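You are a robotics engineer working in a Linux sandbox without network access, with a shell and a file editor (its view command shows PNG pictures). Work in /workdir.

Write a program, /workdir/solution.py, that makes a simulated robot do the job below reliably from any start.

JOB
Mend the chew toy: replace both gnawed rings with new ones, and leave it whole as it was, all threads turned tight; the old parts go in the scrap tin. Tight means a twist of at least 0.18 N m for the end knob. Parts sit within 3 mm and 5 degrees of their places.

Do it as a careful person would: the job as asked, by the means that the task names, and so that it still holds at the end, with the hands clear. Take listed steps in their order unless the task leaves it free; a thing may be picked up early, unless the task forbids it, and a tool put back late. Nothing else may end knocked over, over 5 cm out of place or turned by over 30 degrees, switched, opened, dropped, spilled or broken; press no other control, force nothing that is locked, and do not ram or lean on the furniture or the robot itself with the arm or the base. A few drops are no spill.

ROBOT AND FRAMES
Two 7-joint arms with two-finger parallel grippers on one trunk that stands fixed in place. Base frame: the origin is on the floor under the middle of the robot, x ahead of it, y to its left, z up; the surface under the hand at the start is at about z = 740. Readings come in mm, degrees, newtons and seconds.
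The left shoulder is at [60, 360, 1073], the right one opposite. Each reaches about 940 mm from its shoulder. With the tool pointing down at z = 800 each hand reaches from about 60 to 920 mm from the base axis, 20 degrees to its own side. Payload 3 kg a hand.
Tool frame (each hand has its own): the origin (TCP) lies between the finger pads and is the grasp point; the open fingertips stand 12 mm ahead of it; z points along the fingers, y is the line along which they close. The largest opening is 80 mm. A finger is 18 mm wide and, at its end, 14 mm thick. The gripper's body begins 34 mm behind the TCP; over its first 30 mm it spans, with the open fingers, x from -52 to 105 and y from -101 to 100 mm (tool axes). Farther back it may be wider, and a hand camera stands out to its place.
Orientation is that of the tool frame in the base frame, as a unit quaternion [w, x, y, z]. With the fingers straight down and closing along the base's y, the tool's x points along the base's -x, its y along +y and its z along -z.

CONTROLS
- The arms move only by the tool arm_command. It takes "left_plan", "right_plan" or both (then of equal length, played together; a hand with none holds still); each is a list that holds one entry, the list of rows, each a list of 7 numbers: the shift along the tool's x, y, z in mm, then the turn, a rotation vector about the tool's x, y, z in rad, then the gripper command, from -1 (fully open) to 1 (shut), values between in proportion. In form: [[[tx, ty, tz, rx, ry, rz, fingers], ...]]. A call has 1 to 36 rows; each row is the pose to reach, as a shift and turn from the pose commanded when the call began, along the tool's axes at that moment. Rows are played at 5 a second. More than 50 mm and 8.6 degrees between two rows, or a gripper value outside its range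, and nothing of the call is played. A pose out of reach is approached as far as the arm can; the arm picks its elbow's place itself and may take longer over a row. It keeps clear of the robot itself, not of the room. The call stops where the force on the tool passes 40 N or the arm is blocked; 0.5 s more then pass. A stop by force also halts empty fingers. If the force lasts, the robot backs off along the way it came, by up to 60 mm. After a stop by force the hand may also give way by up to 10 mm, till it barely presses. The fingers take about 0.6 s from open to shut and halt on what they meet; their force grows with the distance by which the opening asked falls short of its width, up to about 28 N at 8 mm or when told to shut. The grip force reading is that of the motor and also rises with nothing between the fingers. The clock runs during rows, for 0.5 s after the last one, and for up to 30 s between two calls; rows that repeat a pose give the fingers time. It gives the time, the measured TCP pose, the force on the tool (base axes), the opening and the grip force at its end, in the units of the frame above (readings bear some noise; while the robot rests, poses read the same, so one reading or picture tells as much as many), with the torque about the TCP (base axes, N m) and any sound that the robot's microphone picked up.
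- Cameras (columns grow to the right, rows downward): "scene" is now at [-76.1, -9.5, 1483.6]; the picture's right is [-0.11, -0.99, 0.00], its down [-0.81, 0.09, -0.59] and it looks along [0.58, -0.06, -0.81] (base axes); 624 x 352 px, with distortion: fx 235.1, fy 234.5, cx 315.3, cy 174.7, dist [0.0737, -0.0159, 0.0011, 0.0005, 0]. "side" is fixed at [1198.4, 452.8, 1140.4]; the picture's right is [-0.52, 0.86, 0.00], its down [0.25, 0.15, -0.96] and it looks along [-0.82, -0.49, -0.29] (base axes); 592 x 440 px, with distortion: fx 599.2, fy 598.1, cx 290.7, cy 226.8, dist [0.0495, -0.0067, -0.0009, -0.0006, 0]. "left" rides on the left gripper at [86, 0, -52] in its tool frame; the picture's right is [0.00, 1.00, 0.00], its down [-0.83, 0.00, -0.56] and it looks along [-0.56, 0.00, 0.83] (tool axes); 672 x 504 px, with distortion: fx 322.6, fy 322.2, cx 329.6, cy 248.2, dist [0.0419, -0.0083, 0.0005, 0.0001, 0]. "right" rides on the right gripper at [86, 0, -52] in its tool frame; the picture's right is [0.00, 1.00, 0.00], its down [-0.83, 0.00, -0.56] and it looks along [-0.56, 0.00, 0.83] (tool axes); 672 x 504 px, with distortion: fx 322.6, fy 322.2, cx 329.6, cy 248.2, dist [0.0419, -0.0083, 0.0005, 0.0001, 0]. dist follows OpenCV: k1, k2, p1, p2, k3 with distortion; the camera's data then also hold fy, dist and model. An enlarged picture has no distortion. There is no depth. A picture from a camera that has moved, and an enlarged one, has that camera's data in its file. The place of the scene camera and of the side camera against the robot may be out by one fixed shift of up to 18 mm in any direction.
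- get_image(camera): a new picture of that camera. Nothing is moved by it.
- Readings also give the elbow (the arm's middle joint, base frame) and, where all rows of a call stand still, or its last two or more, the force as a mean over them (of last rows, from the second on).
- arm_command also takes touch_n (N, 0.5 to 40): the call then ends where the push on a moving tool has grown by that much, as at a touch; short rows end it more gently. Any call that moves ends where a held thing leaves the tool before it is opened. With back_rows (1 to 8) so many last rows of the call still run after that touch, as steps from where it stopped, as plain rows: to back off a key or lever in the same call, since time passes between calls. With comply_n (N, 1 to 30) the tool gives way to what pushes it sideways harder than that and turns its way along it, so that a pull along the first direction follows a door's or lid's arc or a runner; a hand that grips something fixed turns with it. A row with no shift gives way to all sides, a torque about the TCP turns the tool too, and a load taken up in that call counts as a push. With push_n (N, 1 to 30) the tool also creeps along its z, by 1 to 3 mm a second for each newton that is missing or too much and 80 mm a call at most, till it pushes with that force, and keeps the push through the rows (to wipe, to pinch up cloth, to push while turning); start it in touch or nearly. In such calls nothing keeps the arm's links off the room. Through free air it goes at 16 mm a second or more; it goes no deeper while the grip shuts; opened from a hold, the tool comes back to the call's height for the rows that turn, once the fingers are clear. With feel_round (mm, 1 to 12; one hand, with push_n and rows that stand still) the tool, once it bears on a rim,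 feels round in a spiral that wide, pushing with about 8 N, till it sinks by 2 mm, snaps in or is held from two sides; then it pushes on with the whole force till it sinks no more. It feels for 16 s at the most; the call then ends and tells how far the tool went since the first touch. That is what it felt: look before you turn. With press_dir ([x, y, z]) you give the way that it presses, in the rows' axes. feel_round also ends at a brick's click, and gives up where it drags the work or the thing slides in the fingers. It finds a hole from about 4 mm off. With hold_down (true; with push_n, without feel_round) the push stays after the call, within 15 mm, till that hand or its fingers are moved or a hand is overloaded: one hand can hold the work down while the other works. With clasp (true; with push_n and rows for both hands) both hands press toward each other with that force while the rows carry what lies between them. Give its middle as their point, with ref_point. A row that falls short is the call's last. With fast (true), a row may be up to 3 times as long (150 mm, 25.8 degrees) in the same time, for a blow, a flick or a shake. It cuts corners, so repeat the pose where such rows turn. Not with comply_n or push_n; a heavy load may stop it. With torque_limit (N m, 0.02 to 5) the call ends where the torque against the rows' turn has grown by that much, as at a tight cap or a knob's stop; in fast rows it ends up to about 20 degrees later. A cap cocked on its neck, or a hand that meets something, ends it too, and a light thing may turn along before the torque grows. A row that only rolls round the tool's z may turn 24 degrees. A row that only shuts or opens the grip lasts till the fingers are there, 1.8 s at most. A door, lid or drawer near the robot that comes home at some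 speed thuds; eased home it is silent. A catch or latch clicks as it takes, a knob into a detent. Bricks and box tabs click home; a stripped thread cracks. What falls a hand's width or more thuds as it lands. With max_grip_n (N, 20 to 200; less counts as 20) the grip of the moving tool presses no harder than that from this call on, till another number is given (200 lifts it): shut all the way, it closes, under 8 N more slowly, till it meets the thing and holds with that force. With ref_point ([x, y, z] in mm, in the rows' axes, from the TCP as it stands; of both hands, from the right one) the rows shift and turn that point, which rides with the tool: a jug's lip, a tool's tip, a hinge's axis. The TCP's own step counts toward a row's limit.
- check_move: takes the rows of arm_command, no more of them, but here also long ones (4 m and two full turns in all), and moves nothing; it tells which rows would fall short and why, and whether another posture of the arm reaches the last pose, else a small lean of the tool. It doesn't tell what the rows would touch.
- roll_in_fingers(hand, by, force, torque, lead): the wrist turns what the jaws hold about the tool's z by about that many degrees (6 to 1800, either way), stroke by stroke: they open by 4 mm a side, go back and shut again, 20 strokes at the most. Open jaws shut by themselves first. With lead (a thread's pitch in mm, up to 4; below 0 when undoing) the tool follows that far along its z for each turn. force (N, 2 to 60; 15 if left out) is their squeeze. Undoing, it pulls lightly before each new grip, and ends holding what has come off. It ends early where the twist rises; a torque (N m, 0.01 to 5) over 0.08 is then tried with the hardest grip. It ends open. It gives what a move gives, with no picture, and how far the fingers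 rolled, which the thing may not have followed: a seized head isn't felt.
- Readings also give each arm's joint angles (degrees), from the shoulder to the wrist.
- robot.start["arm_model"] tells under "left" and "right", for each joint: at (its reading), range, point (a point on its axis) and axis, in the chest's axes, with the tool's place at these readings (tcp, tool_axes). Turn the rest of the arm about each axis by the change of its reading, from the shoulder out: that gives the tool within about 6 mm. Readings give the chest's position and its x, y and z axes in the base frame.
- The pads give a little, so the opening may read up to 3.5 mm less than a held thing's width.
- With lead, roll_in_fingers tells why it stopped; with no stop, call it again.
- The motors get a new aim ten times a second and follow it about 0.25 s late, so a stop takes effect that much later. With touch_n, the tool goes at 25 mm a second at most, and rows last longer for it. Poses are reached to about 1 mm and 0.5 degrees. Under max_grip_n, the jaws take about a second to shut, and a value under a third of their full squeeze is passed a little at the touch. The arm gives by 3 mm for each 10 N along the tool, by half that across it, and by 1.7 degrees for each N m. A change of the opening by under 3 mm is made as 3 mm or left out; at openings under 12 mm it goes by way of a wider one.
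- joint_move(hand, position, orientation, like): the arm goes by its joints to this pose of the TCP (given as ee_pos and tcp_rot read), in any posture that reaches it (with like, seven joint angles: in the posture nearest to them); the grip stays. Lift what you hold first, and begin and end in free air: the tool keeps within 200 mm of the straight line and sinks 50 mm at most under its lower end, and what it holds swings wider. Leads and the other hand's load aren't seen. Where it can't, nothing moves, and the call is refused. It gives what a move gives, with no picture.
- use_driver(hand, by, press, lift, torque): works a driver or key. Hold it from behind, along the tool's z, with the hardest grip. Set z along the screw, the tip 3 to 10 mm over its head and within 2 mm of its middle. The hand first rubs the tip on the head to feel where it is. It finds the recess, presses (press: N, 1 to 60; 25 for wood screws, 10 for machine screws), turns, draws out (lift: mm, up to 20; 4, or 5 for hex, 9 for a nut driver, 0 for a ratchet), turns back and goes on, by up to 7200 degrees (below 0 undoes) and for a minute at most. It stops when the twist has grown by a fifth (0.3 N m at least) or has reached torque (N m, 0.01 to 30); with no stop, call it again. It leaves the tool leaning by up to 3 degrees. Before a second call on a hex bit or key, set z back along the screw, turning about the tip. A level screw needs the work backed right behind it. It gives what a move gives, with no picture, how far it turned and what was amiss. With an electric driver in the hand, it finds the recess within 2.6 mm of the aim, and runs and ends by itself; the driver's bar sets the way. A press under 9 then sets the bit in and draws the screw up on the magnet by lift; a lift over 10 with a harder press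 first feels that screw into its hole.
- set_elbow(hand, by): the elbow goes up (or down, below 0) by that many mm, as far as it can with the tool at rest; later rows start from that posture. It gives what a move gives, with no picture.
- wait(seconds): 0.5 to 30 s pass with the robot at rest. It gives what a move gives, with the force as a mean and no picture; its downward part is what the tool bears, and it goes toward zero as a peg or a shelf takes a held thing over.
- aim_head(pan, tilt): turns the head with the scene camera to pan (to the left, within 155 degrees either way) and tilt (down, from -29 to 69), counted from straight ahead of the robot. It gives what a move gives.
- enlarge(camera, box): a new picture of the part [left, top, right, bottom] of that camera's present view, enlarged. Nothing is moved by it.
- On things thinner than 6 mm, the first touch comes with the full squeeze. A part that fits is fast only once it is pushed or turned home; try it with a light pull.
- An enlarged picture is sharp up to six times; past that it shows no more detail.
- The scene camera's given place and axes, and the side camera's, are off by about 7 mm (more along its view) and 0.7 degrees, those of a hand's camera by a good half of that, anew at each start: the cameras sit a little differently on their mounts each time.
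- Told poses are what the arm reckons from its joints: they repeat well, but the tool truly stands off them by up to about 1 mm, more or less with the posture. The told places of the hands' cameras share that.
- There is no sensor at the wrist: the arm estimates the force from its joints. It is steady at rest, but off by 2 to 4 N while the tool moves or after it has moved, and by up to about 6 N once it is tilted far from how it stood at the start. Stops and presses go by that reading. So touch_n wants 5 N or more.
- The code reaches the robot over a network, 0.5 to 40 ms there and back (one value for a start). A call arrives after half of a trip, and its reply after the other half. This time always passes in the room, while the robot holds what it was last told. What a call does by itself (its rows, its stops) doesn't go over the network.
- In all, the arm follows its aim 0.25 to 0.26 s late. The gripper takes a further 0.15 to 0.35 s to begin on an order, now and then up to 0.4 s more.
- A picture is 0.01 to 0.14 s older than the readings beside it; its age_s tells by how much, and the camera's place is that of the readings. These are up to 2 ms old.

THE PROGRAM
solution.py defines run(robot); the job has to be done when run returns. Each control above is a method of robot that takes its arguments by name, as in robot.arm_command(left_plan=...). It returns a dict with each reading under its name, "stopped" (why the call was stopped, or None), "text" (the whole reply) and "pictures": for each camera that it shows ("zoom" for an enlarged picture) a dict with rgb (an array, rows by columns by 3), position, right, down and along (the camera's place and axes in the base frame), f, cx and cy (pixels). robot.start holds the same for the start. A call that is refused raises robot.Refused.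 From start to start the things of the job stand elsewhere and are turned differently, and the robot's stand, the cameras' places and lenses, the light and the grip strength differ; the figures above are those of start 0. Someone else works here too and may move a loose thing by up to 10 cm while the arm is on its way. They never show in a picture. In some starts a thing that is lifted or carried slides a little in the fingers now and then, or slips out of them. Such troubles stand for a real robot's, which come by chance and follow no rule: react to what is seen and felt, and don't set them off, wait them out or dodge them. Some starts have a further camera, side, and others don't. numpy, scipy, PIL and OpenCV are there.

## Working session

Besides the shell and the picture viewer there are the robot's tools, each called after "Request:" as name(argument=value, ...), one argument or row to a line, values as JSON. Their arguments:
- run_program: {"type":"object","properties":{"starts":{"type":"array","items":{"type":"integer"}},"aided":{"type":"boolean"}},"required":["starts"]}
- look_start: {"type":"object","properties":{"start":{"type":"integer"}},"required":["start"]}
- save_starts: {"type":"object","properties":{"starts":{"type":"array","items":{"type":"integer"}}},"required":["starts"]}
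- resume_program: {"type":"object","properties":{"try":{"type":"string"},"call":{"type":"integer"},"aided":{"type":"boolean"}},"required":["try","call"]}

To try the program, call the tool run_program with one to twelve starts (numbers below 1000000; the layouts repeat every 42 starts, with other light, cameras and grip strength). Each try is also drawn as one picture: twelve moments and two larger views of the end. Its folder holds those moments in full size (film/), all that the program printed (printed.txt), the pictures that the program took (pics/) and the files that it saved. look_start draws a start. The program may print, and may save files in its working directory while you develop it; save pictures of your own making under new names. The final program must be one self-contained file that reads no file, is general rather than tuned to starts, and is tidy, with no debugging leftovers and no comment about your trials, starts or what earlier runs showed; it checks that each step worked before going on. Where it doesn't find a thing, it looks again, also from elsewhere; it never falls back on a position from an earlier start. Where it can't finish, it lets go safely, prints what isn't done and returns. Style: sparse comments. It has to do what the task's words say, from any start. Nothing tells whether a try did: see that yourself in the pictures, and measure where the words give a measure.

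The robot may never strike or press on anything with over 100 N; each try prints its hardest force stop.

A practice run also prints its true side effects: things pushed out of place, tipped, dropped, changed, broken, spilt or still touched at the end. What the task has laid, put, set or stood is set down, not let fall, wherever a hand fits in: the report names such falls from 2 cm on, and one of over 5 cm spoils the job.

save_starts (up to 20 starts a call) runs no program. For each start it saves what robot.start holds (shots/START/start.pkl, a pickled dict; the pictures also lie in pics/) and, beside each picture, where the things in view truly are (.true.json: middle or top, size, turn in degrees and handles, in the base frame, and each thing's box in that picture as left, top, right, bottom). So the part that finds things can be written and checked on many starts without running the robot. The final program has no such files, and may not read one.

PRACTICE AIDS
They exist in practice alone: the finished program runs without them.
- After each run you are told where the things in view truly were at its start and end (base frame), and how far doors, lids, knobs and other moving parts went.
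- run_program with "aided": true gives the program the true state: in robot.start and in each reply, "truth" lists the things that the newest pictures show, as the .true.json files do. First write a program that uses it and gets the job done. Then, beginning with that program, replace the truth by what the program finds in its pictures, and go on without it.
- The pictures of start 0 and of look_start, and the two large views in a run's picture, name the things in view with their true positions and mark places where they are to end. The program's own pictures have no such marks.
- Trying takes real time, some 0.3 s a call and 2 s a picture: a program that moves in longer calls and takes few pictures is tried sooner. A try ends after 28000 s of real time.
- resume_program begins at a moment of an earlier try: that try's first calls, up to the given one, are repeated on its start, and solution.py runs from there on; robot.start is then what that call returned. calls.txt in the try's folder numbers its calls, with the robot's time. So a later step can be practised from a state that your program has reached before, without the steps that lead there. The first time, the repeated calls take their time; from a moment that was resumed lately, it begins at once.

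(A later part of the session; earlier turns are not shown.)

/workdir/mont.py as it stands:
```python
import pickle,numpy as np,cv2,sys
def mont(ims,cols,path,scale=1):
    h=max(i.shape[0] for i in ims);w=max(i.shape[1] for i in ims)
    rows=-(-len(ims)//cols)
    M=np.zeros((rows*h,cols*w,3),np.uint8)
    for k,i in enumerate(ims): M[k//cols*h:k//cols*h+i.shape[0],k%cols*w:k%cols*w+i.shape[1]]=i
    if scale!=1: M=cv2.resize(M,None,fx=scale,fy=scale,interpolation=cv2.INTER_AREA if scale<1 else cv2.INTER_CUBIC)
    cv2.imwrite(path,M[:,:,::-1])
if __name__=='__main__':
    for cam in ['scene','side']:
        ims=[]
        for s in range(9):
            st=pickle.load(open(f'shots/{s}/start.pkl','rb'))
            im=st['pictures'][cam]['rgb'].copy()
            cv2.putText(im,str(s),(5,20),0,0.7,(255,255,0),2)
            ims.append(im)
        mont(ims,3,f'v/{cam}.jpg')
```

View /workdir/v/scene.jpg

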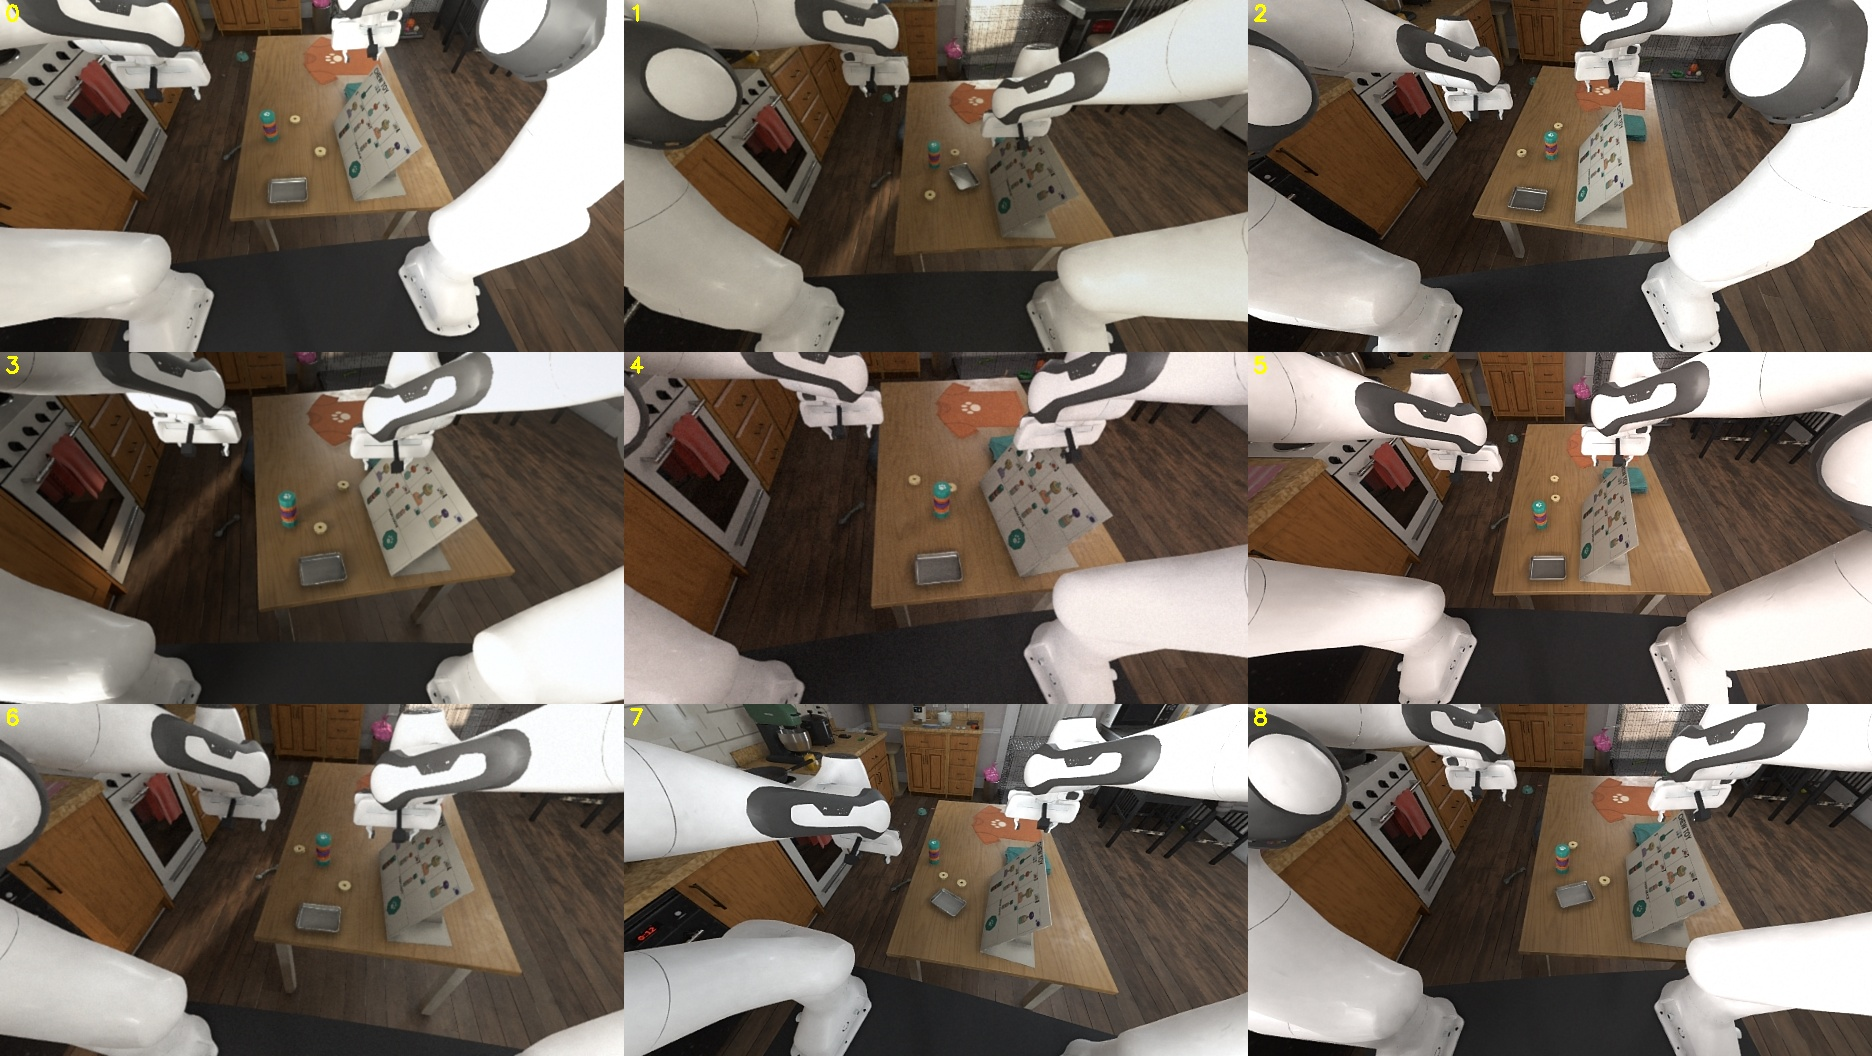

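View /workdir/v/side.jpg

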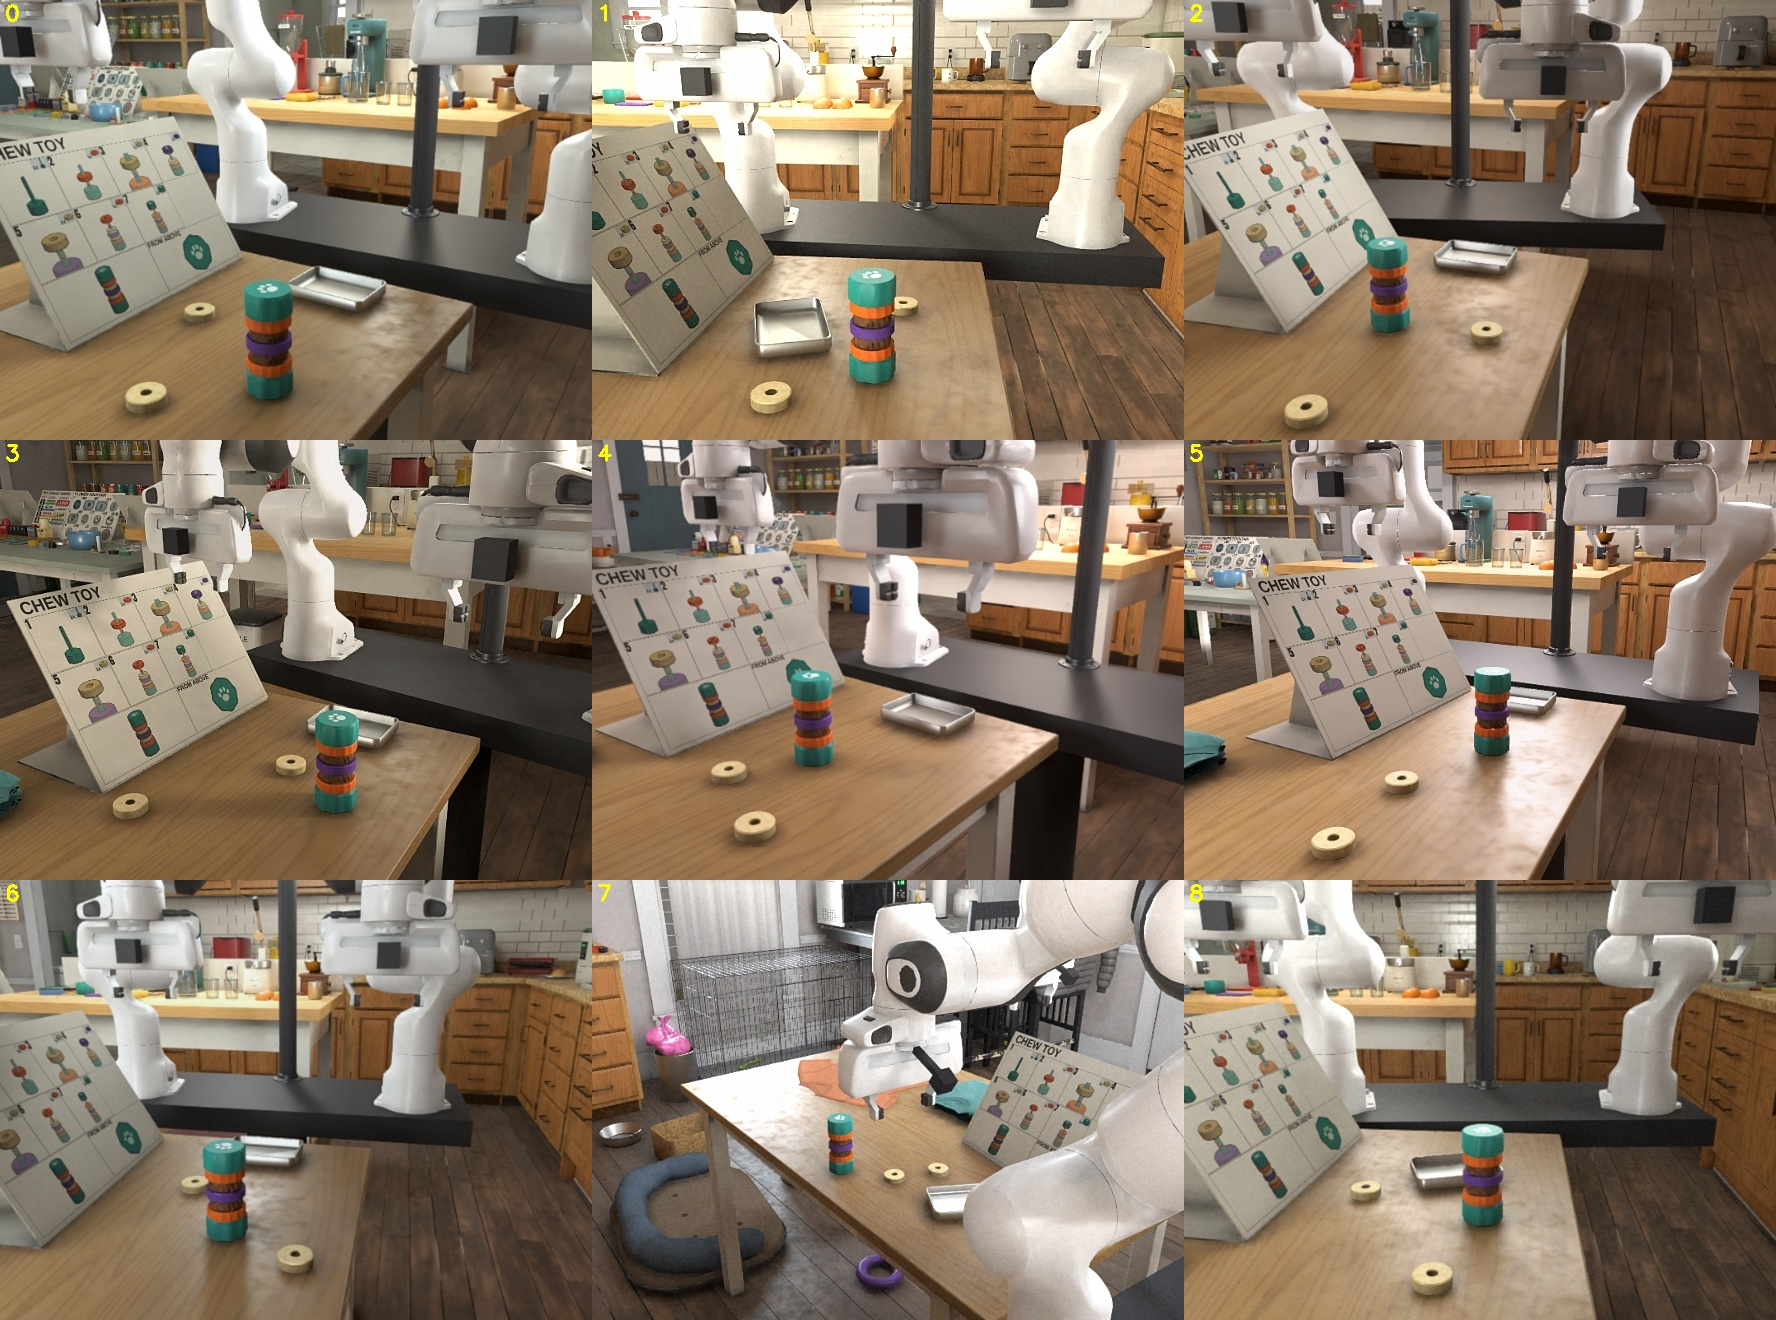

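```bash
cd /workdir; cat > solution.py <<'E'
import numpy as np, cv2, os, sys
def run(robot):
    print(os.getcwd(), sys.version, [a for a in dir(robot) if not a.startswith('_')])
    r=robot.enlarge(camera='side',box=[0,110,250,350])
    print(r['text']); print({k:v for k,v in r['pictures']['zoom'].items() if k!='rgb'}, r['pictures']['zoom']['rgb'].shape)
    r=robot.enlarge(camera='side',box=[190,270,350,410])
    r=robot.enlarge(camera='side',box=[110,365,190,425])
    r=robot.enlarge(camera='scene',box=[220,30,460,230])
    print(r['text']); print({k:v for k,v in r['pictures']['zoom'].items() if k!='rgb'}, r['pictures']['zoom']['rgb'].shape)
    r=robot.enlarge(camera='scene',box=[240,100,344,160])
    print(r['text']); print({k:v for k,v in r['pictures']['zoom'].items() if k!='rgb'}, r['pictures']['zoom']['rgb'].shape)
    r=robot.enlarge(camera='left',box=[90,200,230,325])
    r=robot.arm_command(left_plan=[[[0,0,10,0,0,0,-1]]])
    print(r['text'], r.keys(), r['pictures'].keys())
    r=robot.check_move(left_plan=[[[0,0,100,0,0,0,-1],[0,0,900,0,0,0,-1]]])
    print(r)
    r=robot.get_image(camera='left')
    print(r['text'], r.keys())
    r=robot.wait(seconds=0.5)
    print(r['text'], r.keys())
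    print(r.get('truth'))
E
```

```text
(no output)
```

Request:
run_program(
  starts=[0],
  aided=true,
)

```text
start 0: the program ran to its end; ended at 2 s after 10 calls; force stops 0; side effects: none; picture: runs/004_start0/film.png
truly, at the start (base frame, mm): chew toy axle middle [664.0, 107.0, 797.0], turned -165.0 degrees; nub ring middle [664.0, 107.0, 777.0], turned -165.0 degrees; new treat ring middle [554.0, -93.0, 747.0], turned -56.0 degrees; spacer ring middle [664.0, 107.0, 805.0], turned -165.0 degrees; new treat ring middle [761.0, 0.0, 747.0], turned -151.0 degrees; nub ring middle [664.0, 107.0, 833.0], turned -165.0 degrees; end knob middle [664.0, 107.0, 855.0], turned -165.0 degrees; gnawed ring middle [664.0, 107.0, 791.0], turned -165.0 degrees; gnawed ring middle [664.0, 107.0, 819.0], turned -165.0 degrees; scrap top [374.0, 48.0, 744.0], turned 177.0 degrees; leaflet middle [524.0, -276.0, 873.0], turned -178.0 degrees; folded teal t-shirt middle [879.0, -362.0, 771.0], turned -1.0 degrees; folded teal t-shirt middle [876.0, -364.0, 750.0], turned -4.0 degrees; scrap tin middle [374.0, 48.0, 751.0], turned 177.0 degrees
truly, at the end (base frame, mm): chew toy axle middle [664.0, 107.0, 797.0], turned -165.0 degrees; nub ring middle [664.0, 107.0, 777.0], turned -165.0 degrees; new treat ring middle [554.0, -93.0, 747.0], turned -56.0 degrees; spacer ring middle [664.0, 107.0, 805.0], turned -165.0 degrees; new treat ring middle [761.0, 0.0, 747.0], turned -151.0 degrees; nub ring middle [664.0, 107.0, 833.0], turned -165.0 degrees; end knob middle [664.0, 107.0, 855.0], turned -165.0 degrees; gnawed ring middle [664.0, 107.0, 791.0], turned -165.0 degrees; gnawed ring middle [664.0, 107.0, 819.0], turned -165.0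 degrees; scrap top [374.0, 48.0, 744.0], turned 177.0 degrees; leaflet middle [524.0, -276.0, 873.0], turned -178.0 degrees; folded teal t-shirt middle [879.0, -362.0, 771.0], turned -1.0 degrees; folded teal t-shirt middle [876.0, -364.0, 750.0], turned -4.0 degrees; scrap tin middle [374.0, 48.0, 751.0], turned 177.0 degrees
1]
chest axes: [[1.0, 0.0, 0.0], [0.0, 1.0, 0.0], [0.0, 0.0, 1.0]]
head pan, tilt: [-6.2, 54.1] dict_keys(['stopped', 'text', 'clock', 'left_ee_pos', 'left_tcp_rot', 'left_contact_force', 'left_mean force', 'left_ft_torque', 'left_gripper_width', 'left_gripper_force', 'left_joint angles', 'left_elbow', 'right_ee_pos', 'right_tcp_rot', 'right_contact_force', 'right_mean force', 'right_ft_torque', 'right_gripper_width', 'right_gripper_force', 'right_joint angles', 'right_elbow', 'chest position', 'chest axes', 'head pan, tilt', 'truth', 'pictures'])
[{'name': 'chew toy axle', 'centre': [664.0, 107.0, 797.0], 'size': [57.0, 57.0, 114.0], 'yaw': -165.0, 'tilt': 0, 'foot_top_z': [740.0, 854.0]}, {'name': 'nub ring', 'centre': [664.0, 107.0, 777.0], 'size': [54.0, 54.0, 14.0], 'yaw': -165.0, 'tilt': 0, 'foot_top_z': [770.0, 784.0]}, {'name': 'new treat ring', 'centre': [554.0, -93.0, 747.0], 'size': [46.0, 46.0, 14.0], 'yaw': -56.0, 'tilt': 0, 'foot_top_z': [740.0, 754.0]}, {'name': 'spacer ring', 'centre': [664.0, 107.0, 805.0], 'size': [54.0, 54.0, 14.0], 'yaw': -165.0, 'tilt': 0, 'foot_top_z': [798.0, 812.0]}, {'name': 'new treat ring', 'centre': [761.0, 0.0, 747.0], 'size': [46.0, 46.0, 14.0], 'yaw': -151.0, 'tilt': 0, 'foot_top_z': [740.0, 754.0]}, {'name': 'nub ring', 'centre': [664.0, 107.0, 833.0], 'size': [54.0, 54.0, 14.0], 'yaw': -165.0, 'tilt': 0, 'foot_top_z': [826.0, 840.0]}, {'name': 'end knob', 'centre': [664.0, 107.0, 855.0], 'size': [57.0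, 57.0, 30.0], 'yaw': -165.0, 'tilt': 0, 'foot_top_z': [840.0, 870.0]}, {'name': 'gnawed ring', 'centre': [664.0, 107.0, 791.0], 'size': [46.0, 46.0, 14.0], 'yaw': -165.0, 'tilt': 0, 'foot_top_z': [784.0, 798.0]}, {'name': 'gnawed ring', 'centre': [664.0, 107.0, 819.0], 'size': [46.0, 46.0, 14.0], 'yaw': -165.0, 'tilt': 0, 'foot_top_z': [812.0, 826.0]}, {'name': 'scrap', 'top': [374.0, 48.0, 744.0], 'size': [94.0, 134.0], 'yaw': 177.0}, {'name': 'leaflet', 'centre': [524.0, -276.0, 873.0], 'size': [420.0, 193.0, 265.0], 'yaw': -178.0, 'tilt': 0, 'foot_top_z': [740.0, 1005.0]}, {'name': 'folded teal t-shirt', 'centre': [879.0, -362.0, 771.0], 'size': [189.0, 229.0, 21.0], 'yaw': -1.0, 'tilt': 0, 'foot_top_z': [761.0, 782.0]}, {'name': 'folded teal t-shirt', 'centre': [876.0, -364.0, 750.0], 'size': [189.0, 229.0, 21.0], 'yaw': -4.0, 'tilt': 0, 'foot_top_z': [738.0, 762.0]}, {'name': 'scrap tin', 'centre': [374.0, 48.0, 751.0], 'size': [100.0, 140.0, 22.0], 'yaw': 177.0, 'tilt': 0, 'foot_top_z': [740.0, 762.0]}]
```

```bash
cd /workdir; ls -R runs/004_start0; cut -c1-900 runs/004_start0/printed.txt | head -70; cat runs/004_start0/calls.txt
```

```text
runs/004_start0:
calls.txt
film
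film.png
pics
printed.txt
solution.py

runs/004_start0/film:
00_0s.png
01_0s.png
02_0s.png
03_0s.png
04_0s.png
05_0s.png
06_2s.png
07_2s.png
08_2s.png
09_2s.png
10_2s.png
11_2s.png

runs/004_start0/pics:
000_left.json
000_left.png
000_right.json
000_right.png
000_scene.json
000_scene.png
000_side.json
000_side.png
001_zoom.json
001_zoom.png
002_zoom.json
002_zoom.png
003_zoom.json
003_zoom.png
004_zoom.json
004_zoom.png
005_zoom.json
005_zoom.png
006_zoom.json
006_zoom.png
009_left.json
009_left.png
/workdir/runs/004_start0 3.13.15 (main, Aug  5 2026, 12:25:43) [GCC 15.3.0] ['Refused', 'start']
1.85 times; it has an f, cx and cy of its own
{'position': array([1198.4,  452.8, 1140.4]), 'right': array([-0.5174,  0.8558,  0.    ]), 'down': array([ 0.2518,  0.1522, -0.9557]), 'along': array([-0.8179, -0.4945, -0.2942]), 'f': 1109.0, 'cx': 559.6, 'cy': 215.9, 'age_s': 0.037} (444, 592, 3)
1.78 times; it has an f, cx and cy of its own
{'position': array([ -76.1,   -9.5, 1483.6]), 'right': array([-0.1082, -0.9941,  0.    ]), 'down': array([-0.8052,  0.0876, -0.5865]), 'along': array([ 0.583 , -0.0635, -0.81  ]), 'f': 418.2, 'cx': 270.3, 'cy': 252.1, 'age_s': 0.03} (350, 624, 3)
5.86 times; it has an f, cx and cy of its own
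{'position': array([ -76.1,   -9.5, 1483.6]), 'right': array([-0.1082, -0.9941,  0.    ]), 'down': array([-0.8052,  0.0876, -0.5865]), 'along': array([ 0.583 , -0.0635, -0.81  ]), 'f': 1378.8, 'cx': 447.1, 'cy': 436.3, 'age_s': 0.027} (350, 624, 3)
clock: 1.0
left_ee_pos: [507.5, 309.1, 1069.4]
left_tcp_rot: [0.0, 0.0, 1.0, 0.0]
left_contact_force: [-0.4, -0.7, 2.1]
left_ft_torque: [0.05, -0.01, -0.04]
left_gripper_width: 80.0
left_gripper_force: 0.1
left_joint angles: [2.5, -16.5, 3.8, 136.9, 1.3, 59.6, 5.4]
left_elbow: [48.8, 355.1, 1399.0]
right_ee_pos: [656.2, -234.8, 1077.2]
right_tcp_rot: [0.0, 0.0, 1.0, 0.0]
right_contact_force: [0.1, -0.7, -0.1]
right_ft_torque: [0.07, 0.0, -0.01]
right_gripper_width: 80.0
right_gripper_force: 0.2
right_joint angles: [7.3, 10.4, 4.8, 104.3, -1.0, 65.3, 12.5]
right_elbow: [195.9, -336.0, 1368.9]
left joints allow a turn about the tool's z of: [220.0, -120.0]
chest position: [-0.1, 0.0, 1073.1]
chest axes: [[1.0, 0.0, 0.0001], [0.0, 1.0, 0.0], [-0.0001, 0.0, 1.0]]
head pan, tilt: [-6.2, 54.1] dict_keys(['stopped', 'text', 'clock', 'left_ee_pos', 'left_tcp_rot', 'left_contact_force', 'left_ft_torque', 'left_gripper_width', 'left_gripper_force', 'left_joint angles', 'left_elbow', 'right_ee_pos', 'right_tcp_rot', 'right_contact_force', 'right_ft_torque', 'right_gripper_width', 'right_gripper_force', 'right_joint angles', 'right_elbow', "left joints allow a turn about the tool's z of", 'chest position', 'chest axes', 'head pan, tilt', 'truth', 'pictures']) dict_keys([])
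{'stopped': None, 'text': 'left hand would fall short: row 2 (row 2: joint 2 at its end (1 is at the shoulder); short by 179.0 mm and 0.0 degrees; no clear posture reaches the last pose from here)', 'left hand would fall short': 'row 2 (row 2: joint 2 at its end (1 is at the shoulder); short by 179.0 mm and 0.0 degrees; no clear posture reaches the last pose from here)', 'truth': [{'name': 'chew toy axle', 'centre': [664.0, 107.0, 797.0], 'size': [57.0, 57.0, 114.0], 'yaw': -165.0, 'tilt': 0, 'foot_top_z': [740.0, 854.0]}, {'name': 'nub ring', 'centre': [664.0, 107.0, 777.0], 'size': [54.0, 54.0, 14.0], 'yaw': -165.0, 'tilt': 0, 'foot_top_z': [770.0, 784.0]}, {'name': 'new treat ring', 'centre': [554.0, -93.0, 747.0], 'size': [46.0, 46.0, 14.0], 'yaw': -56.0, 'tilt': 0, 'foot_top_z': [740.0, 754.0]}, {'name': 'spacer ring', 'centre': [664.0, 107.0, 805.0], 'size': [54.0, 54.0, 14.0], 'ya
taken dict_keys(['stopped', 'text', 'taken', 'truth', 'pictures'])
clock: 2.1
left_ee_pos: [507.5, 309.2, 1069.6]
left_tcp_rot: [0.0, 0.0, 1.0, 0.0]
left_contact_force: [-0.3, -0.8, 1.9]
left_mean force: [-0.4, -0.78, 2.03]
left_ft_torque: [0.06, 0.0, -0.05]
left_gripper_width: 80.0
left_gripper_force: 0.0
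left_joint angles: [2.5, -16.6, 3.8, 136.9, 1.3, 59.6, 5.4]
left_elbow: [48.8, 355.1, 1399.0]
right_ee_pos: [656.3, -234.8, 1077.1]
right_tcp_rot: [0.0, 0.0, 1.0, 0.0]
right_contact_force: [0.1, -0.6, 0.1]
right_mean force: [0.14, -0.66, 0.05]
right_ft_torque: [0.06, 0.02, -0.03]
right_gripper_width: 80.0
right_gripper_force: 0.1
right_joint angles: [7.3, 10.4, 4.8, 104.3, -1.0, 65.3, 12.5]
right_elbow: [195.9, -336.0, 1368.9]
chest position: [-0.0, 0.0, 1073.1]
chest axes: [[1.0, 0.0, 0.0], [0.0, 1.0, 0.0], [0.0, 0.0, 1.0]]
head pan, tilt: [-6.2, 54.1] dict_keys(['stopped', 'text', 'clock', 'left_ee_pos', 'left_tcp_rot', 'left_contact_force', 'left_mean force', 'left_ft_torque', 'left_gripper_width', 'left_gripper_force', 'left_joint angles', 'left_elbow', 'right_ee_pos', 'right_tcp_rot', 'right_contact_force', 'right_mean force', 'right_ft_torque', 'right_gripper_width', 'right_gripper_force', 'right_joint angles', 'right_elbow', 'chest position', 'chest axes', 'head pan, tilt', 'truth', 'pictures'])
[{'name': 'chew toy axle', 'centre': [664.0, 107.0, 797.0], 'size': [57.0, 57.0, 114.0], 'yaw': -165.0, 'tilt': 0, 'foot_top_z': [740.0, 854.0]}, {'name': 'nub ring', 'centre': [664.0, 107.0, 777.0], 'size': [54.0, 54.0, 14.0], 'yaw': -165.0, 'tilt': 0, 'foot_top_z': [770.0, 784.0]}, {'name': 'new treat ring', 'centre': [554.0, -93.0, 747.0], 'size': [46.0, 46.0, 14.0], 'yaw': -56.0, 'tilt': 0, 'foot_top_z': [740.0, 754.0]}, {'name': 'spacer ring', 'centre': [664.0, 107.0, 805.0], 'size': [54.0, 54.0, 14.0], 'yaw': -165.0, 'tilt': 0, 'foot_top_z': [798.0, 812.0]}, {'name': 'new treat ring', 'centre': [761.0, 0.0, 747.0], 'size': [46.0, 46.0, 14.0], 'yaw': -151.0, 'tilt': 0, 'foot_top_z': [740.0, 754.0]}, {'name': 'nub ring', 'centre': [664.0, 107.0, 833.0], 'size': [54.0,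 54.0, 14.0], 'yaw': -165.0, 'tilt': 0, 'foot_top_z': [826.0, 840.0]}, {'name': 'end knob', 'centre': [664.0, 107.0, 8
1 0.1 s enlarge
2 0.1 s enlarge
3 0.1 s enlarge
4 0.2 s enlarge
5 0.2 s enlarge
6 0.2 s enlarge
7 1.0 s arm_command
8 1.0 s check_move
9 1.0 s get_image
10 2.1 s wait
```

```bash
cd /workdir; cat > m.py <<'E'
import sys,cv2,os
from mont import mont
out,cols,scale=sys.argv[1],int(sys.argv[2]),float(sys.argv[3])
ims=[]
for f in sys.argv[4:]:
    im=cv2.imread(f)[:,:,::-1].copy()
    cv2.putText(im,f.split('/')[1][:14]+' '+os.path.basename(f)[:-4] if f.count('/')>1 else f,(5,18),0,0.55,(255,255,0),2)
    ims.append(im)
mont(ims,cols,out,scale)
E
python3 m.py v/a.jpg 3 1 runs/004_start0/pics/00[1-6]_zoom.png
```

```text
(no output)
```

View /workdir/v/a.jpg

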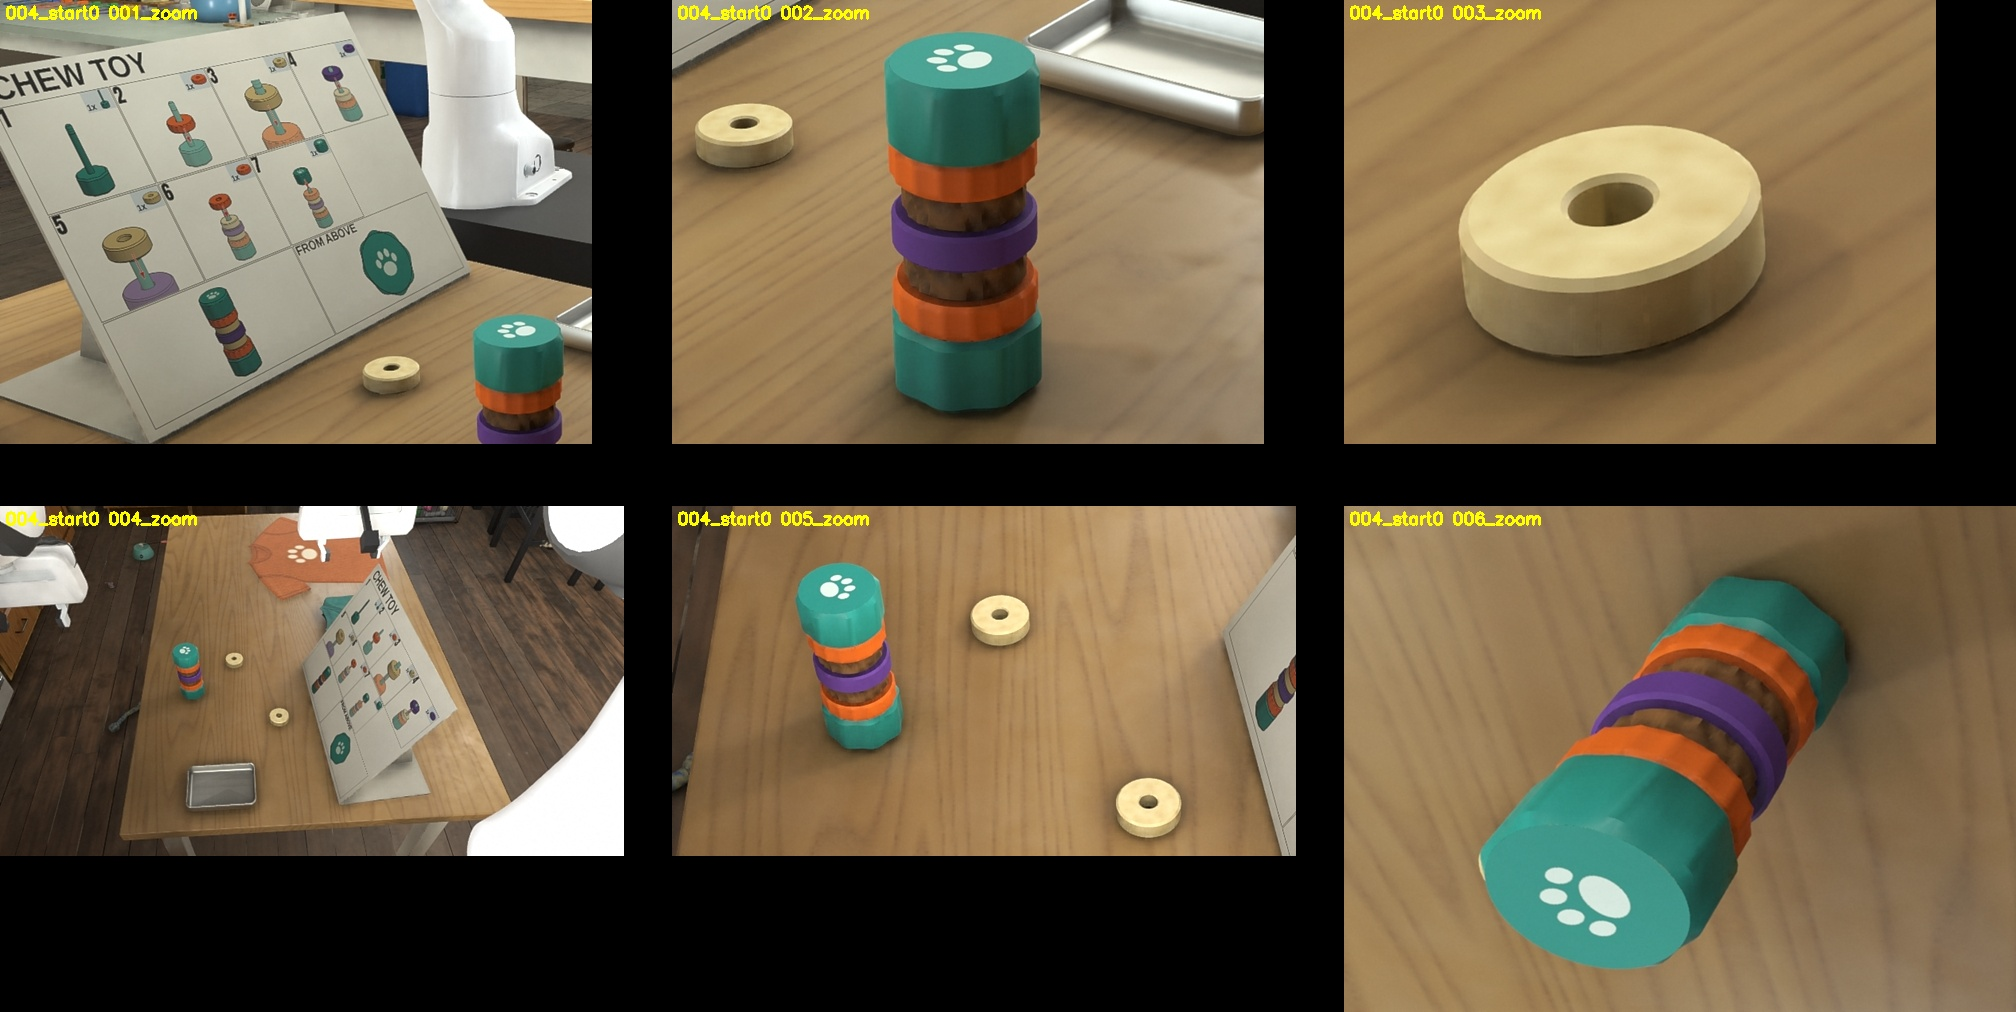

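```bash
cd /workdir; mkdir -p ex; cat > ex/lib.py <<'E'
import numpy as np, cv2, time
from scipy.spatial.transform import Rotation as Rot
np.set_printoptions(precision=2, suppress=True, linewidth=200)
def Rz(d): return Rot.from_euler('z',d,degrees=True).as_matrix()
def Ry(d): return Rot.from_euler('y',d,degrees=True).as_matrix()
DOWN=np.diag([-1.,1,-1])
def ori(head,tilt): return Rz(head)@Ry(-tilt)@DOWN
class B:
    def __init__(s,robot):
        s.r=robot; s.s=dict(robot.start); s.g={h:(-1 if s.s[h+'_gripper_width']>70 else 1) for h in('left','right')}; s.truth=robot.start.get('truth')
    def call(s,name,**k):
        r=getattr(s.r,name)(**k)
        if 'left_ee_pos' in r: s.s=r
        if r.get('truth'): s.truth=r['truth']
        extra=[l for l in r['text'].split('\n') if not any(l.startswith(p) for p in('clock','left_','right_','chest','head','left joints','right joints','taken'))and 'times; it' not in l]
        if extra or r['stopped']: print('   ',name,'|',r['stopped'],'|',extra)
        return r
    def pose(s,h):
        q=s.s[h+'_tcp_rot']; return np.array(s.s[h+'_ee_pos'],float),Rot.from_quat([*q[1:],q[0]]).as_matrix()
    def rows(s,h,p,R,step=40,ang=7):
        p0,R0=s.pose(h)
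        if R is None: R=R0
        d=R0.T@(np.array(p,float)-p0); w=Rot.from_matrix(R0.T@R).as_rotvec()
        n=max(1,int(np.ceil(max(np.linalg.norm(d)/step,np.degrees(np.linalg.norm(w))/ang))))
        return [[*(d*k/n),*(w*k/n),s.g[h]] for k in range(1,n+1)]
    def move(s,h,p,R=None,step=40,ang=7,**k):
        if R is None: R=s.pose(h)[1]
        while True:
            rows=s.rows(h,p,R,step,ang)
            r=s.call('arm_command',**{h+'_plan':[[[float(v) for v in x] for x in rows[:36]]]},**k)
            if len(rows)<=36 or r['stopped']: return r
    def grip(s,h,w,n=1,**k):
        s.g[h]=float(np.clip(1-w/40,-1,1))
        return s.call('arm_command',**{h+'_plan':[[[0,0,0,0,0,0,s.g[h]]]*n]},**k)
    def jm(s,h,p,R,like=None):
        q=Rot.from_matrix(R).as_quat()
        k={} if like is None else dict(like=[float(v) for v in like])
        return s.call('joint_move',hand=h,position=[float(v) for v in p],orientation=[float(q[3]),*map(float,q[:3])],**k)
    def st(s,h,tag=''):
        r=s.s; print(tag,'t',r['clock'],'p',r[h+'_ee_pos'],'q',r[h+'_tcp_rot'],'F',r[h+'_contact_force'],'T',r[h+'_ft_torque'],'w',r[h+'_gripper_width'],'gf',r[h+'_gripper_force'],'j',r[h+'_joint angles'])
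    def tr(s,*names,cam='scene'):
        s.call('get_image',camera=cam)
        print('      ',' | '.join(f"{t['name'][:6]} {t['centre']} y{t['yaw']} t{t['tilt']}" for t in s.truth if 'centre' in t and any(n in t['name'] for n in names)))
    def get(s,name,i=0): return [t for t in s.truth if name in t['name']][i]
    def zoom(s,cam,P,mm):
        pic=s.r.start['pictures'].get(cam) if cam in('side','scene') else None
        if pic is None: pic=s.call('get_image',camera=cam)['pictures'][cam]
        d=np.array(P,float)-pic['position']; z=d@pic['along']; u=pic['cx']+pic['f']*(d@pic['right'])/z; v=pic['cy']+pic['f']*(d@pic['down'])/z
        k=pic['f']*mm/z/2; H,W=pic['rgb'].shape[:2]
        return s.call('enlarge',camera=cam,box=[int(max(0,u-k)),int(max(0,v-k)),int(min(W,u+k)),int(min(H,v+k))])['pictures']['zoom']
E
cat > ex/e1.py <<'E'
def run(robot):
    b=B(robot); h='left'
    c=np.array(b.get('knob')['centre'])
    R=ori(-30,0)
    b.move(h,c+[0,0,80],R); b.st(h)
    b.move(h,c+[0,0,2],R,step=15); b.st(h)
    b.move(h,c+[0,0,2],R); b.st(h)
    b.grip(h,0); b.st(h,'grip'); b.tr('axle','knob')
    b.zoom('side',c,300); b.call('get_image',camera='left')
    b.call('arm_command',left_plan=[[[0,0,0,0,0,0,1]]*6],push_n=25,hold_down=True); b.st(h,'push')
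    for i in range(8):
        b.call('arm_command',left_plan=[[[0,0,0,0,0,0,1]]*3+[[0,0,0,0,0,-np.radians(2*k),1] for k in range(1,5)]],push_n=25,hold_down=True); b.st(h,'turn'); b.tr('axle','knob','spacer')
    print(b.s['text'])
E
cat ex/lib.py ex/e1.py > solution.py
```

```text
(no output)
```

Request:
run_program(
  starts=[0],
  aided=true,
)

```text
start 0: the program ran to its end; ended at 24 s after 24 calls; force stops 0; side effects: ct end is still touched; picture: runs/005_start0/film.png
truly, at the start (base frame, mm): chew toy axle middle [664.0, 107.0, 797.0], turned -165.0 degrees; nub ring middle [664.0, 107.0, 777.0], turned -165.0 degrees; new treat ring middle [554.0, -93.0, 747.0], turned -56.0 degrees; spacer ring middle [664.0, 107.0, 805.0], turned -165.0 degrees; new treat ring middle [761.0, 0.0, 747.0], turned -151.0 degrees; nub ring middle [664.0, 107.0, 833.0], turned -165.0 degrees; end knob middle [664.0, 107.0, 855.0], turned -165.0 degrees; gnawed ring middle [664.0, 107.0, 791.0], turned -165.0 degrees; gnawed ring middle [664.0, 107.0, 819.0], turned -165.0 degrees; scrap top [374.0, 48.0, 744.0], turned 177.0 degrees; leaflet middle [524.0, -276.0, 873.0], turned -178.0 degrees; folded teal t-shirt middle [879.0, -362.0, 771.0], turned -1.0 degrees; folded teal t-shirt middle [876.0, -364.0, 750.0], turned -4.0 degrees; scrap tin middle [374.0, 48.0, 751.0], turned 177.0 degrees
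truly, at the end (base frame, mm): chew toy axle middle [667.0, 106.0, 797.0], turned -162.0 degrees; nub ring middle [667.0, 106.0, 777.0], turned -162.0 degrees; new treat ring middle [554.0, -93.0, 747.0], turned -56.0 degrees; spacer ring middle [667.0, 106.0, 805.0], turned -162.0 degrees; new treat ring middle [761.0, 0.0, 747.0], turned -151.0 degrees; nub ring middle [667.0, 106.0, 833.0], turned -162.0 degrees; end knob middle [667.0, 106.0, 855.0], turned -100.0 degrees; gnawed ring middle [667.0, 106.0, 791.0], turned -162.0 degrees; gnawed ring middle [667.0, 106.0, 819.0], turned -162.0 degrees; scrap top [374.0, 48.0, 744.0], turned 177.0 degrees; leaflet middle [524.0, -276.0, 873.0], turned -178.0 degrees; scrap tin middle [374.0, 48.0, 751.0], turned 177.0 degrees; folded teal t-shirt middle [879.0, -362.0, 771.0], turned -1.0 degrees; folded teal t-shirt middle [876.0, -364.0, 750.0], turned -4.0 degrees
, -4.7, 42.5, 19.7]
       chew t [667.0, 106.0, 797.0] y-163.0 t0 | spacer [667.0, 106.0, 805.0] y-163.0 t0 | end kn [667.0, 106.0, 855.0] y-140.0 t0
turn t 16.0 p [666.2, 105.8, 857.0] q [0.004, -0.016, 1.0, -0.001] F [-3.6, 0.5, 24.3] T [0.1, -0.15, -0.04] w 57.0 gf 28.0 j [19.0, 34.3, 4.1, 102.8, -3.6, 42.5, 26.9]
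       chew t [667.0, 106.0, 797.0] y-163.0 t0 | spacer [667.0, 106.0, 805.0] y-163.0 t0 | end kn [667.0, 106.0, 855.0] y-133.0 t0
turn t 18.0 p [666.1, 105.7, 857.0] q [0.005, -0.088, 0.996, 0.0] F [-1.6, -2.1, 24.7] T [0.44, -0.01, -0.03] w 57.0 gf 28.0 j [20.6, 34.2, 2.4, 102.9, -2.3, 42.4, 34.4]
       chew t [667.0, 106.0, 797.0] y-163.0 t0 | spacer [667.0, 106.0, 805.0] y-163.0 t0 | end kn [667.0, 106.0, 855.0] y-124.0 t0
turn t 20.0 p [666.2, 105.6, 857.0] q [0.004, -0.156, 0.988, 0.0] F [-2.0, -0.4, 24.9] T [0.14, -0.2, -0.06] w 57.0 gf 27.7 j [22.0, 34.3, 0.9, 102.8, -1.1, 42.5, 41.6]
       chew t [667.0, 106.0, 797.0] y-163.0 t0 | spacer [667.0, 106.0, 805.0] y-163.0 t0 | end kn [667.0, 106.0, 855.0] y-116.0 t0
turn t 21.9 p [666.2, 105.5, 857.0] q [0.005, -0.223, 0.975, -0.001] F [-3.3, -2.4, 26.2] T [0.36, -0.2, -0.1] w 57.0 gf 27.7 j [23.4, 34.3, -0.6, 102.7, 0.1, 42.6, 48.6]
       chew t [667.0, 106.0, 797.0] y-162.0 t0 | spacer [667.0, 106.0, 805.0] y-162.0 t0 | end kn [667.0, 106.0, 855.0] y-109.0 t0
turn t 23.9 p [666.3, 105.5, 857.1] q [0.005, -0.292, 0.956, 0.0] F [-1.9, -1.9, 25.4] T [0.36, -0.03, 0.0] w 57.0 gf 27.6 j [24.8, 34.3, -2.2, 102.7, 1.4, 42.6, 56.0]
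       chew t [667.0, 106.0, 797.0] y-162.0 t0 | spacer [667.0, 106.0, 805.0] y-162.0 t0 | end kn [667.0, 106.0, 855.0] y-100.0 t0
clock: 23.9
left_ee_pos: [666.3, 105.5, 857.1]
left_tcp_rot: [0.005, -0.292, 0.956, 0.0]
left_contact_force: [-1.9, -1.9, 25.4]
left_still pressing with: 25
left_ft_torque: [0.36, -0.03, 0.0]
left_gripper_width: 57.0
left_gripper_force: 27.6
left_joint angles: [24.8, 34.3, -2.2, 102.7, 1.4, 42.6, 56.0]
left_elbow: [285.0, 259.9, 1288.0]
right_ee_pos: [656.2, -234.7, 1077.4]
right_tcp_rot: [0.001, 0.0, 1.0, 0.0]
right_contact_force: [1.3, 2.3, -0.8]
right_ft_torque: [-0.2, 0.19, -0.06]
right_gripper_width: 80.0
right_gripper_force: 0.0
right_joint angles: [7.3, 10.4, 4.9, 104.2, -1.0, 65.4, 12.5]
right_elbow: [196.1, -335.0, 1369.1]
left joints allow a turn about the tool's z of: [300.0, -90.0]
chest position: [-0.5, -0.2, 1072.9]
chest axes: [[1.0, 0.0, 0.0005], [0.0, 1.0, 0.0001], [-0.0005, -0.0001, 1.0]]
head pan, tilt: [-6.2, 54.1]
```

```bash
cd /workdir; head -14 runs/005_start0/printed.txt; ls runs/005_start0/pics | tr '\n' ' '
```

```text
 t 2.2 p [663.6, 106.9, 934.8] q [0.001, 0.259, 0.966, -0.001] F [-1.0, -0.6, 3.8] T [0.04, -0.02, -0.1] w 80.0 gf 0.0 j [12.4, 27.2, 11.6, 102.1, -6.7, 51.4, -3.1]
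 t 3.9 p [664.5, 107.3, 857.3] q [0.001, 0.26, 0.966, 0.001] F [-0.8, -1.5, 4.1] T [0.12, -0.02, 0.04] w 80.0 gf 0.0 j [13.3, 34.5, 10.3, 103.0, -8.6, 43.2, -2.0]
 t 4.6 p [664.5, 107.3, 857.3] q [0.0, 0.26, 0.966, 0.0] F [-0.5, -1.9, 3.7] T [0.15, 0.02, 0.04] w 80.0 gf 0.0 j [13.3, 34.5, 10.3, 103.0, -8.5, 43.3, -2.0]
grip t 6.3 p [664.2, 107.3, 857.4] q [0.0, 0.26, 0.966, 0.0] F [-1.8, -1.3, 4.6] T [0.12, -0.06, 0.04] w 57.0 gf 27.8 j [13.2, 34.4, 10.3, 103.0, -8.4, 43.3, -2.1]
       chew t [665.0, 107.0, 797.0] y-165.0 t0 | end kn [665.0, 107.0, 855.0] y-165.0 t0
push t 8.1 p [664.9, 106.6, 857.1] q [0.004, 0.259, 0.966, 0.0] F [-4.9, 2.9, 25.1] T [-0.03, 0.13, 0.07] w 57.0 gf 27.9 j [13.3, 34.5, 10.2, 103.0, -8.6, 42.9, -2.0]
turn t 10.1 p [665.2, 106.1, 857.1] q [0.004, 0.19, 0.982, 0.0] F [-6.2, 0.1, 26.6] T [0.09, -0.07, -0.07] w 57.0 gf 28.2 j [14.8, 34.4, 8.6, 103.0, -7.4, 42.6, 5.5]
       chew t [666.0, 106.0, 797.0] y-164.0 t0 | spacer [666.0, 106.0, 805.0] y-164.0 t0 | end kn [666.0, 106.0, 855.0] y-156.0 t0
turn t 12.1 p [665.5, 106.0, 857.1] q [0.005, 0.122, 0.993, -0.001] F [-4.7, -0.4, 26.8] T [0.25, -0.02, -0.02] w 57.0 gf 27.7 j [16.2, 34.3, 7.2, 103.0, -6.0, 42.4, 12.5]
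       chew t [666.0, 106.0, 797.0] y-163.0 t0 | spacer [666.0, 106.0, 805.0] y-163.0 t0 | end kn [666.0, 106.0, 855.0] y-148.0 t0
turn t 14.0 p [665.9, 105.9, 857.1] q [0.005, 0.052, 0.999, -0.001] F [-5.2, 0.6, 24.2] T [0.09, -0.18, -0.06] w 57.0 gf 28.3 j [17.5, 34.3, 5.7, 102.9, -4.7, 42.5, 19.7]
       chew t [667.0, 106.0, 797.0] y-163.0 t0 | spacer [667.0, 106.0, 805.0] y-163.0 t0 | end kn [667.0, 106.0, 855.0] y-140.0 t0
turn t 16.0 p [666.2, 105.8, 857.0] q [0.004, -0.016, 1.0, -0.001] F [-3.6, 0.5, 24.3] T [0.1, -0.15, -0.04] w 57.0 gf 28.0 j [19.0, 34.3, 4.1, 102.8, -3.6, 42.5, 26.9]
       chew t [667.0, 106.0, 797.0] y-163.0 t0 | spacer [667.0, 106.0, 805.0] y-163.0 t0 | end kn [667.0, 106.0, 855.0] y-133.0 t0
000_left.json 000_left.png 000_right.json 000_right.png 000_scene.json 000_scene.png 000_side.json 000_side.png 006_scene.json 006_scene.png 007_zoom.json 007_zoom.png 008_left.json 008_left.png 011_scene.json 011_scene.png 013_scene.json 013_scene.png 015_scene.json 015_scene.png 017_scene.json 017_scene.png 019_scene.json 019_scene.png 021_scene.json 021_scene.png 023_scene.json 023_scene.png 025_scene.json 025_scene.png 
```

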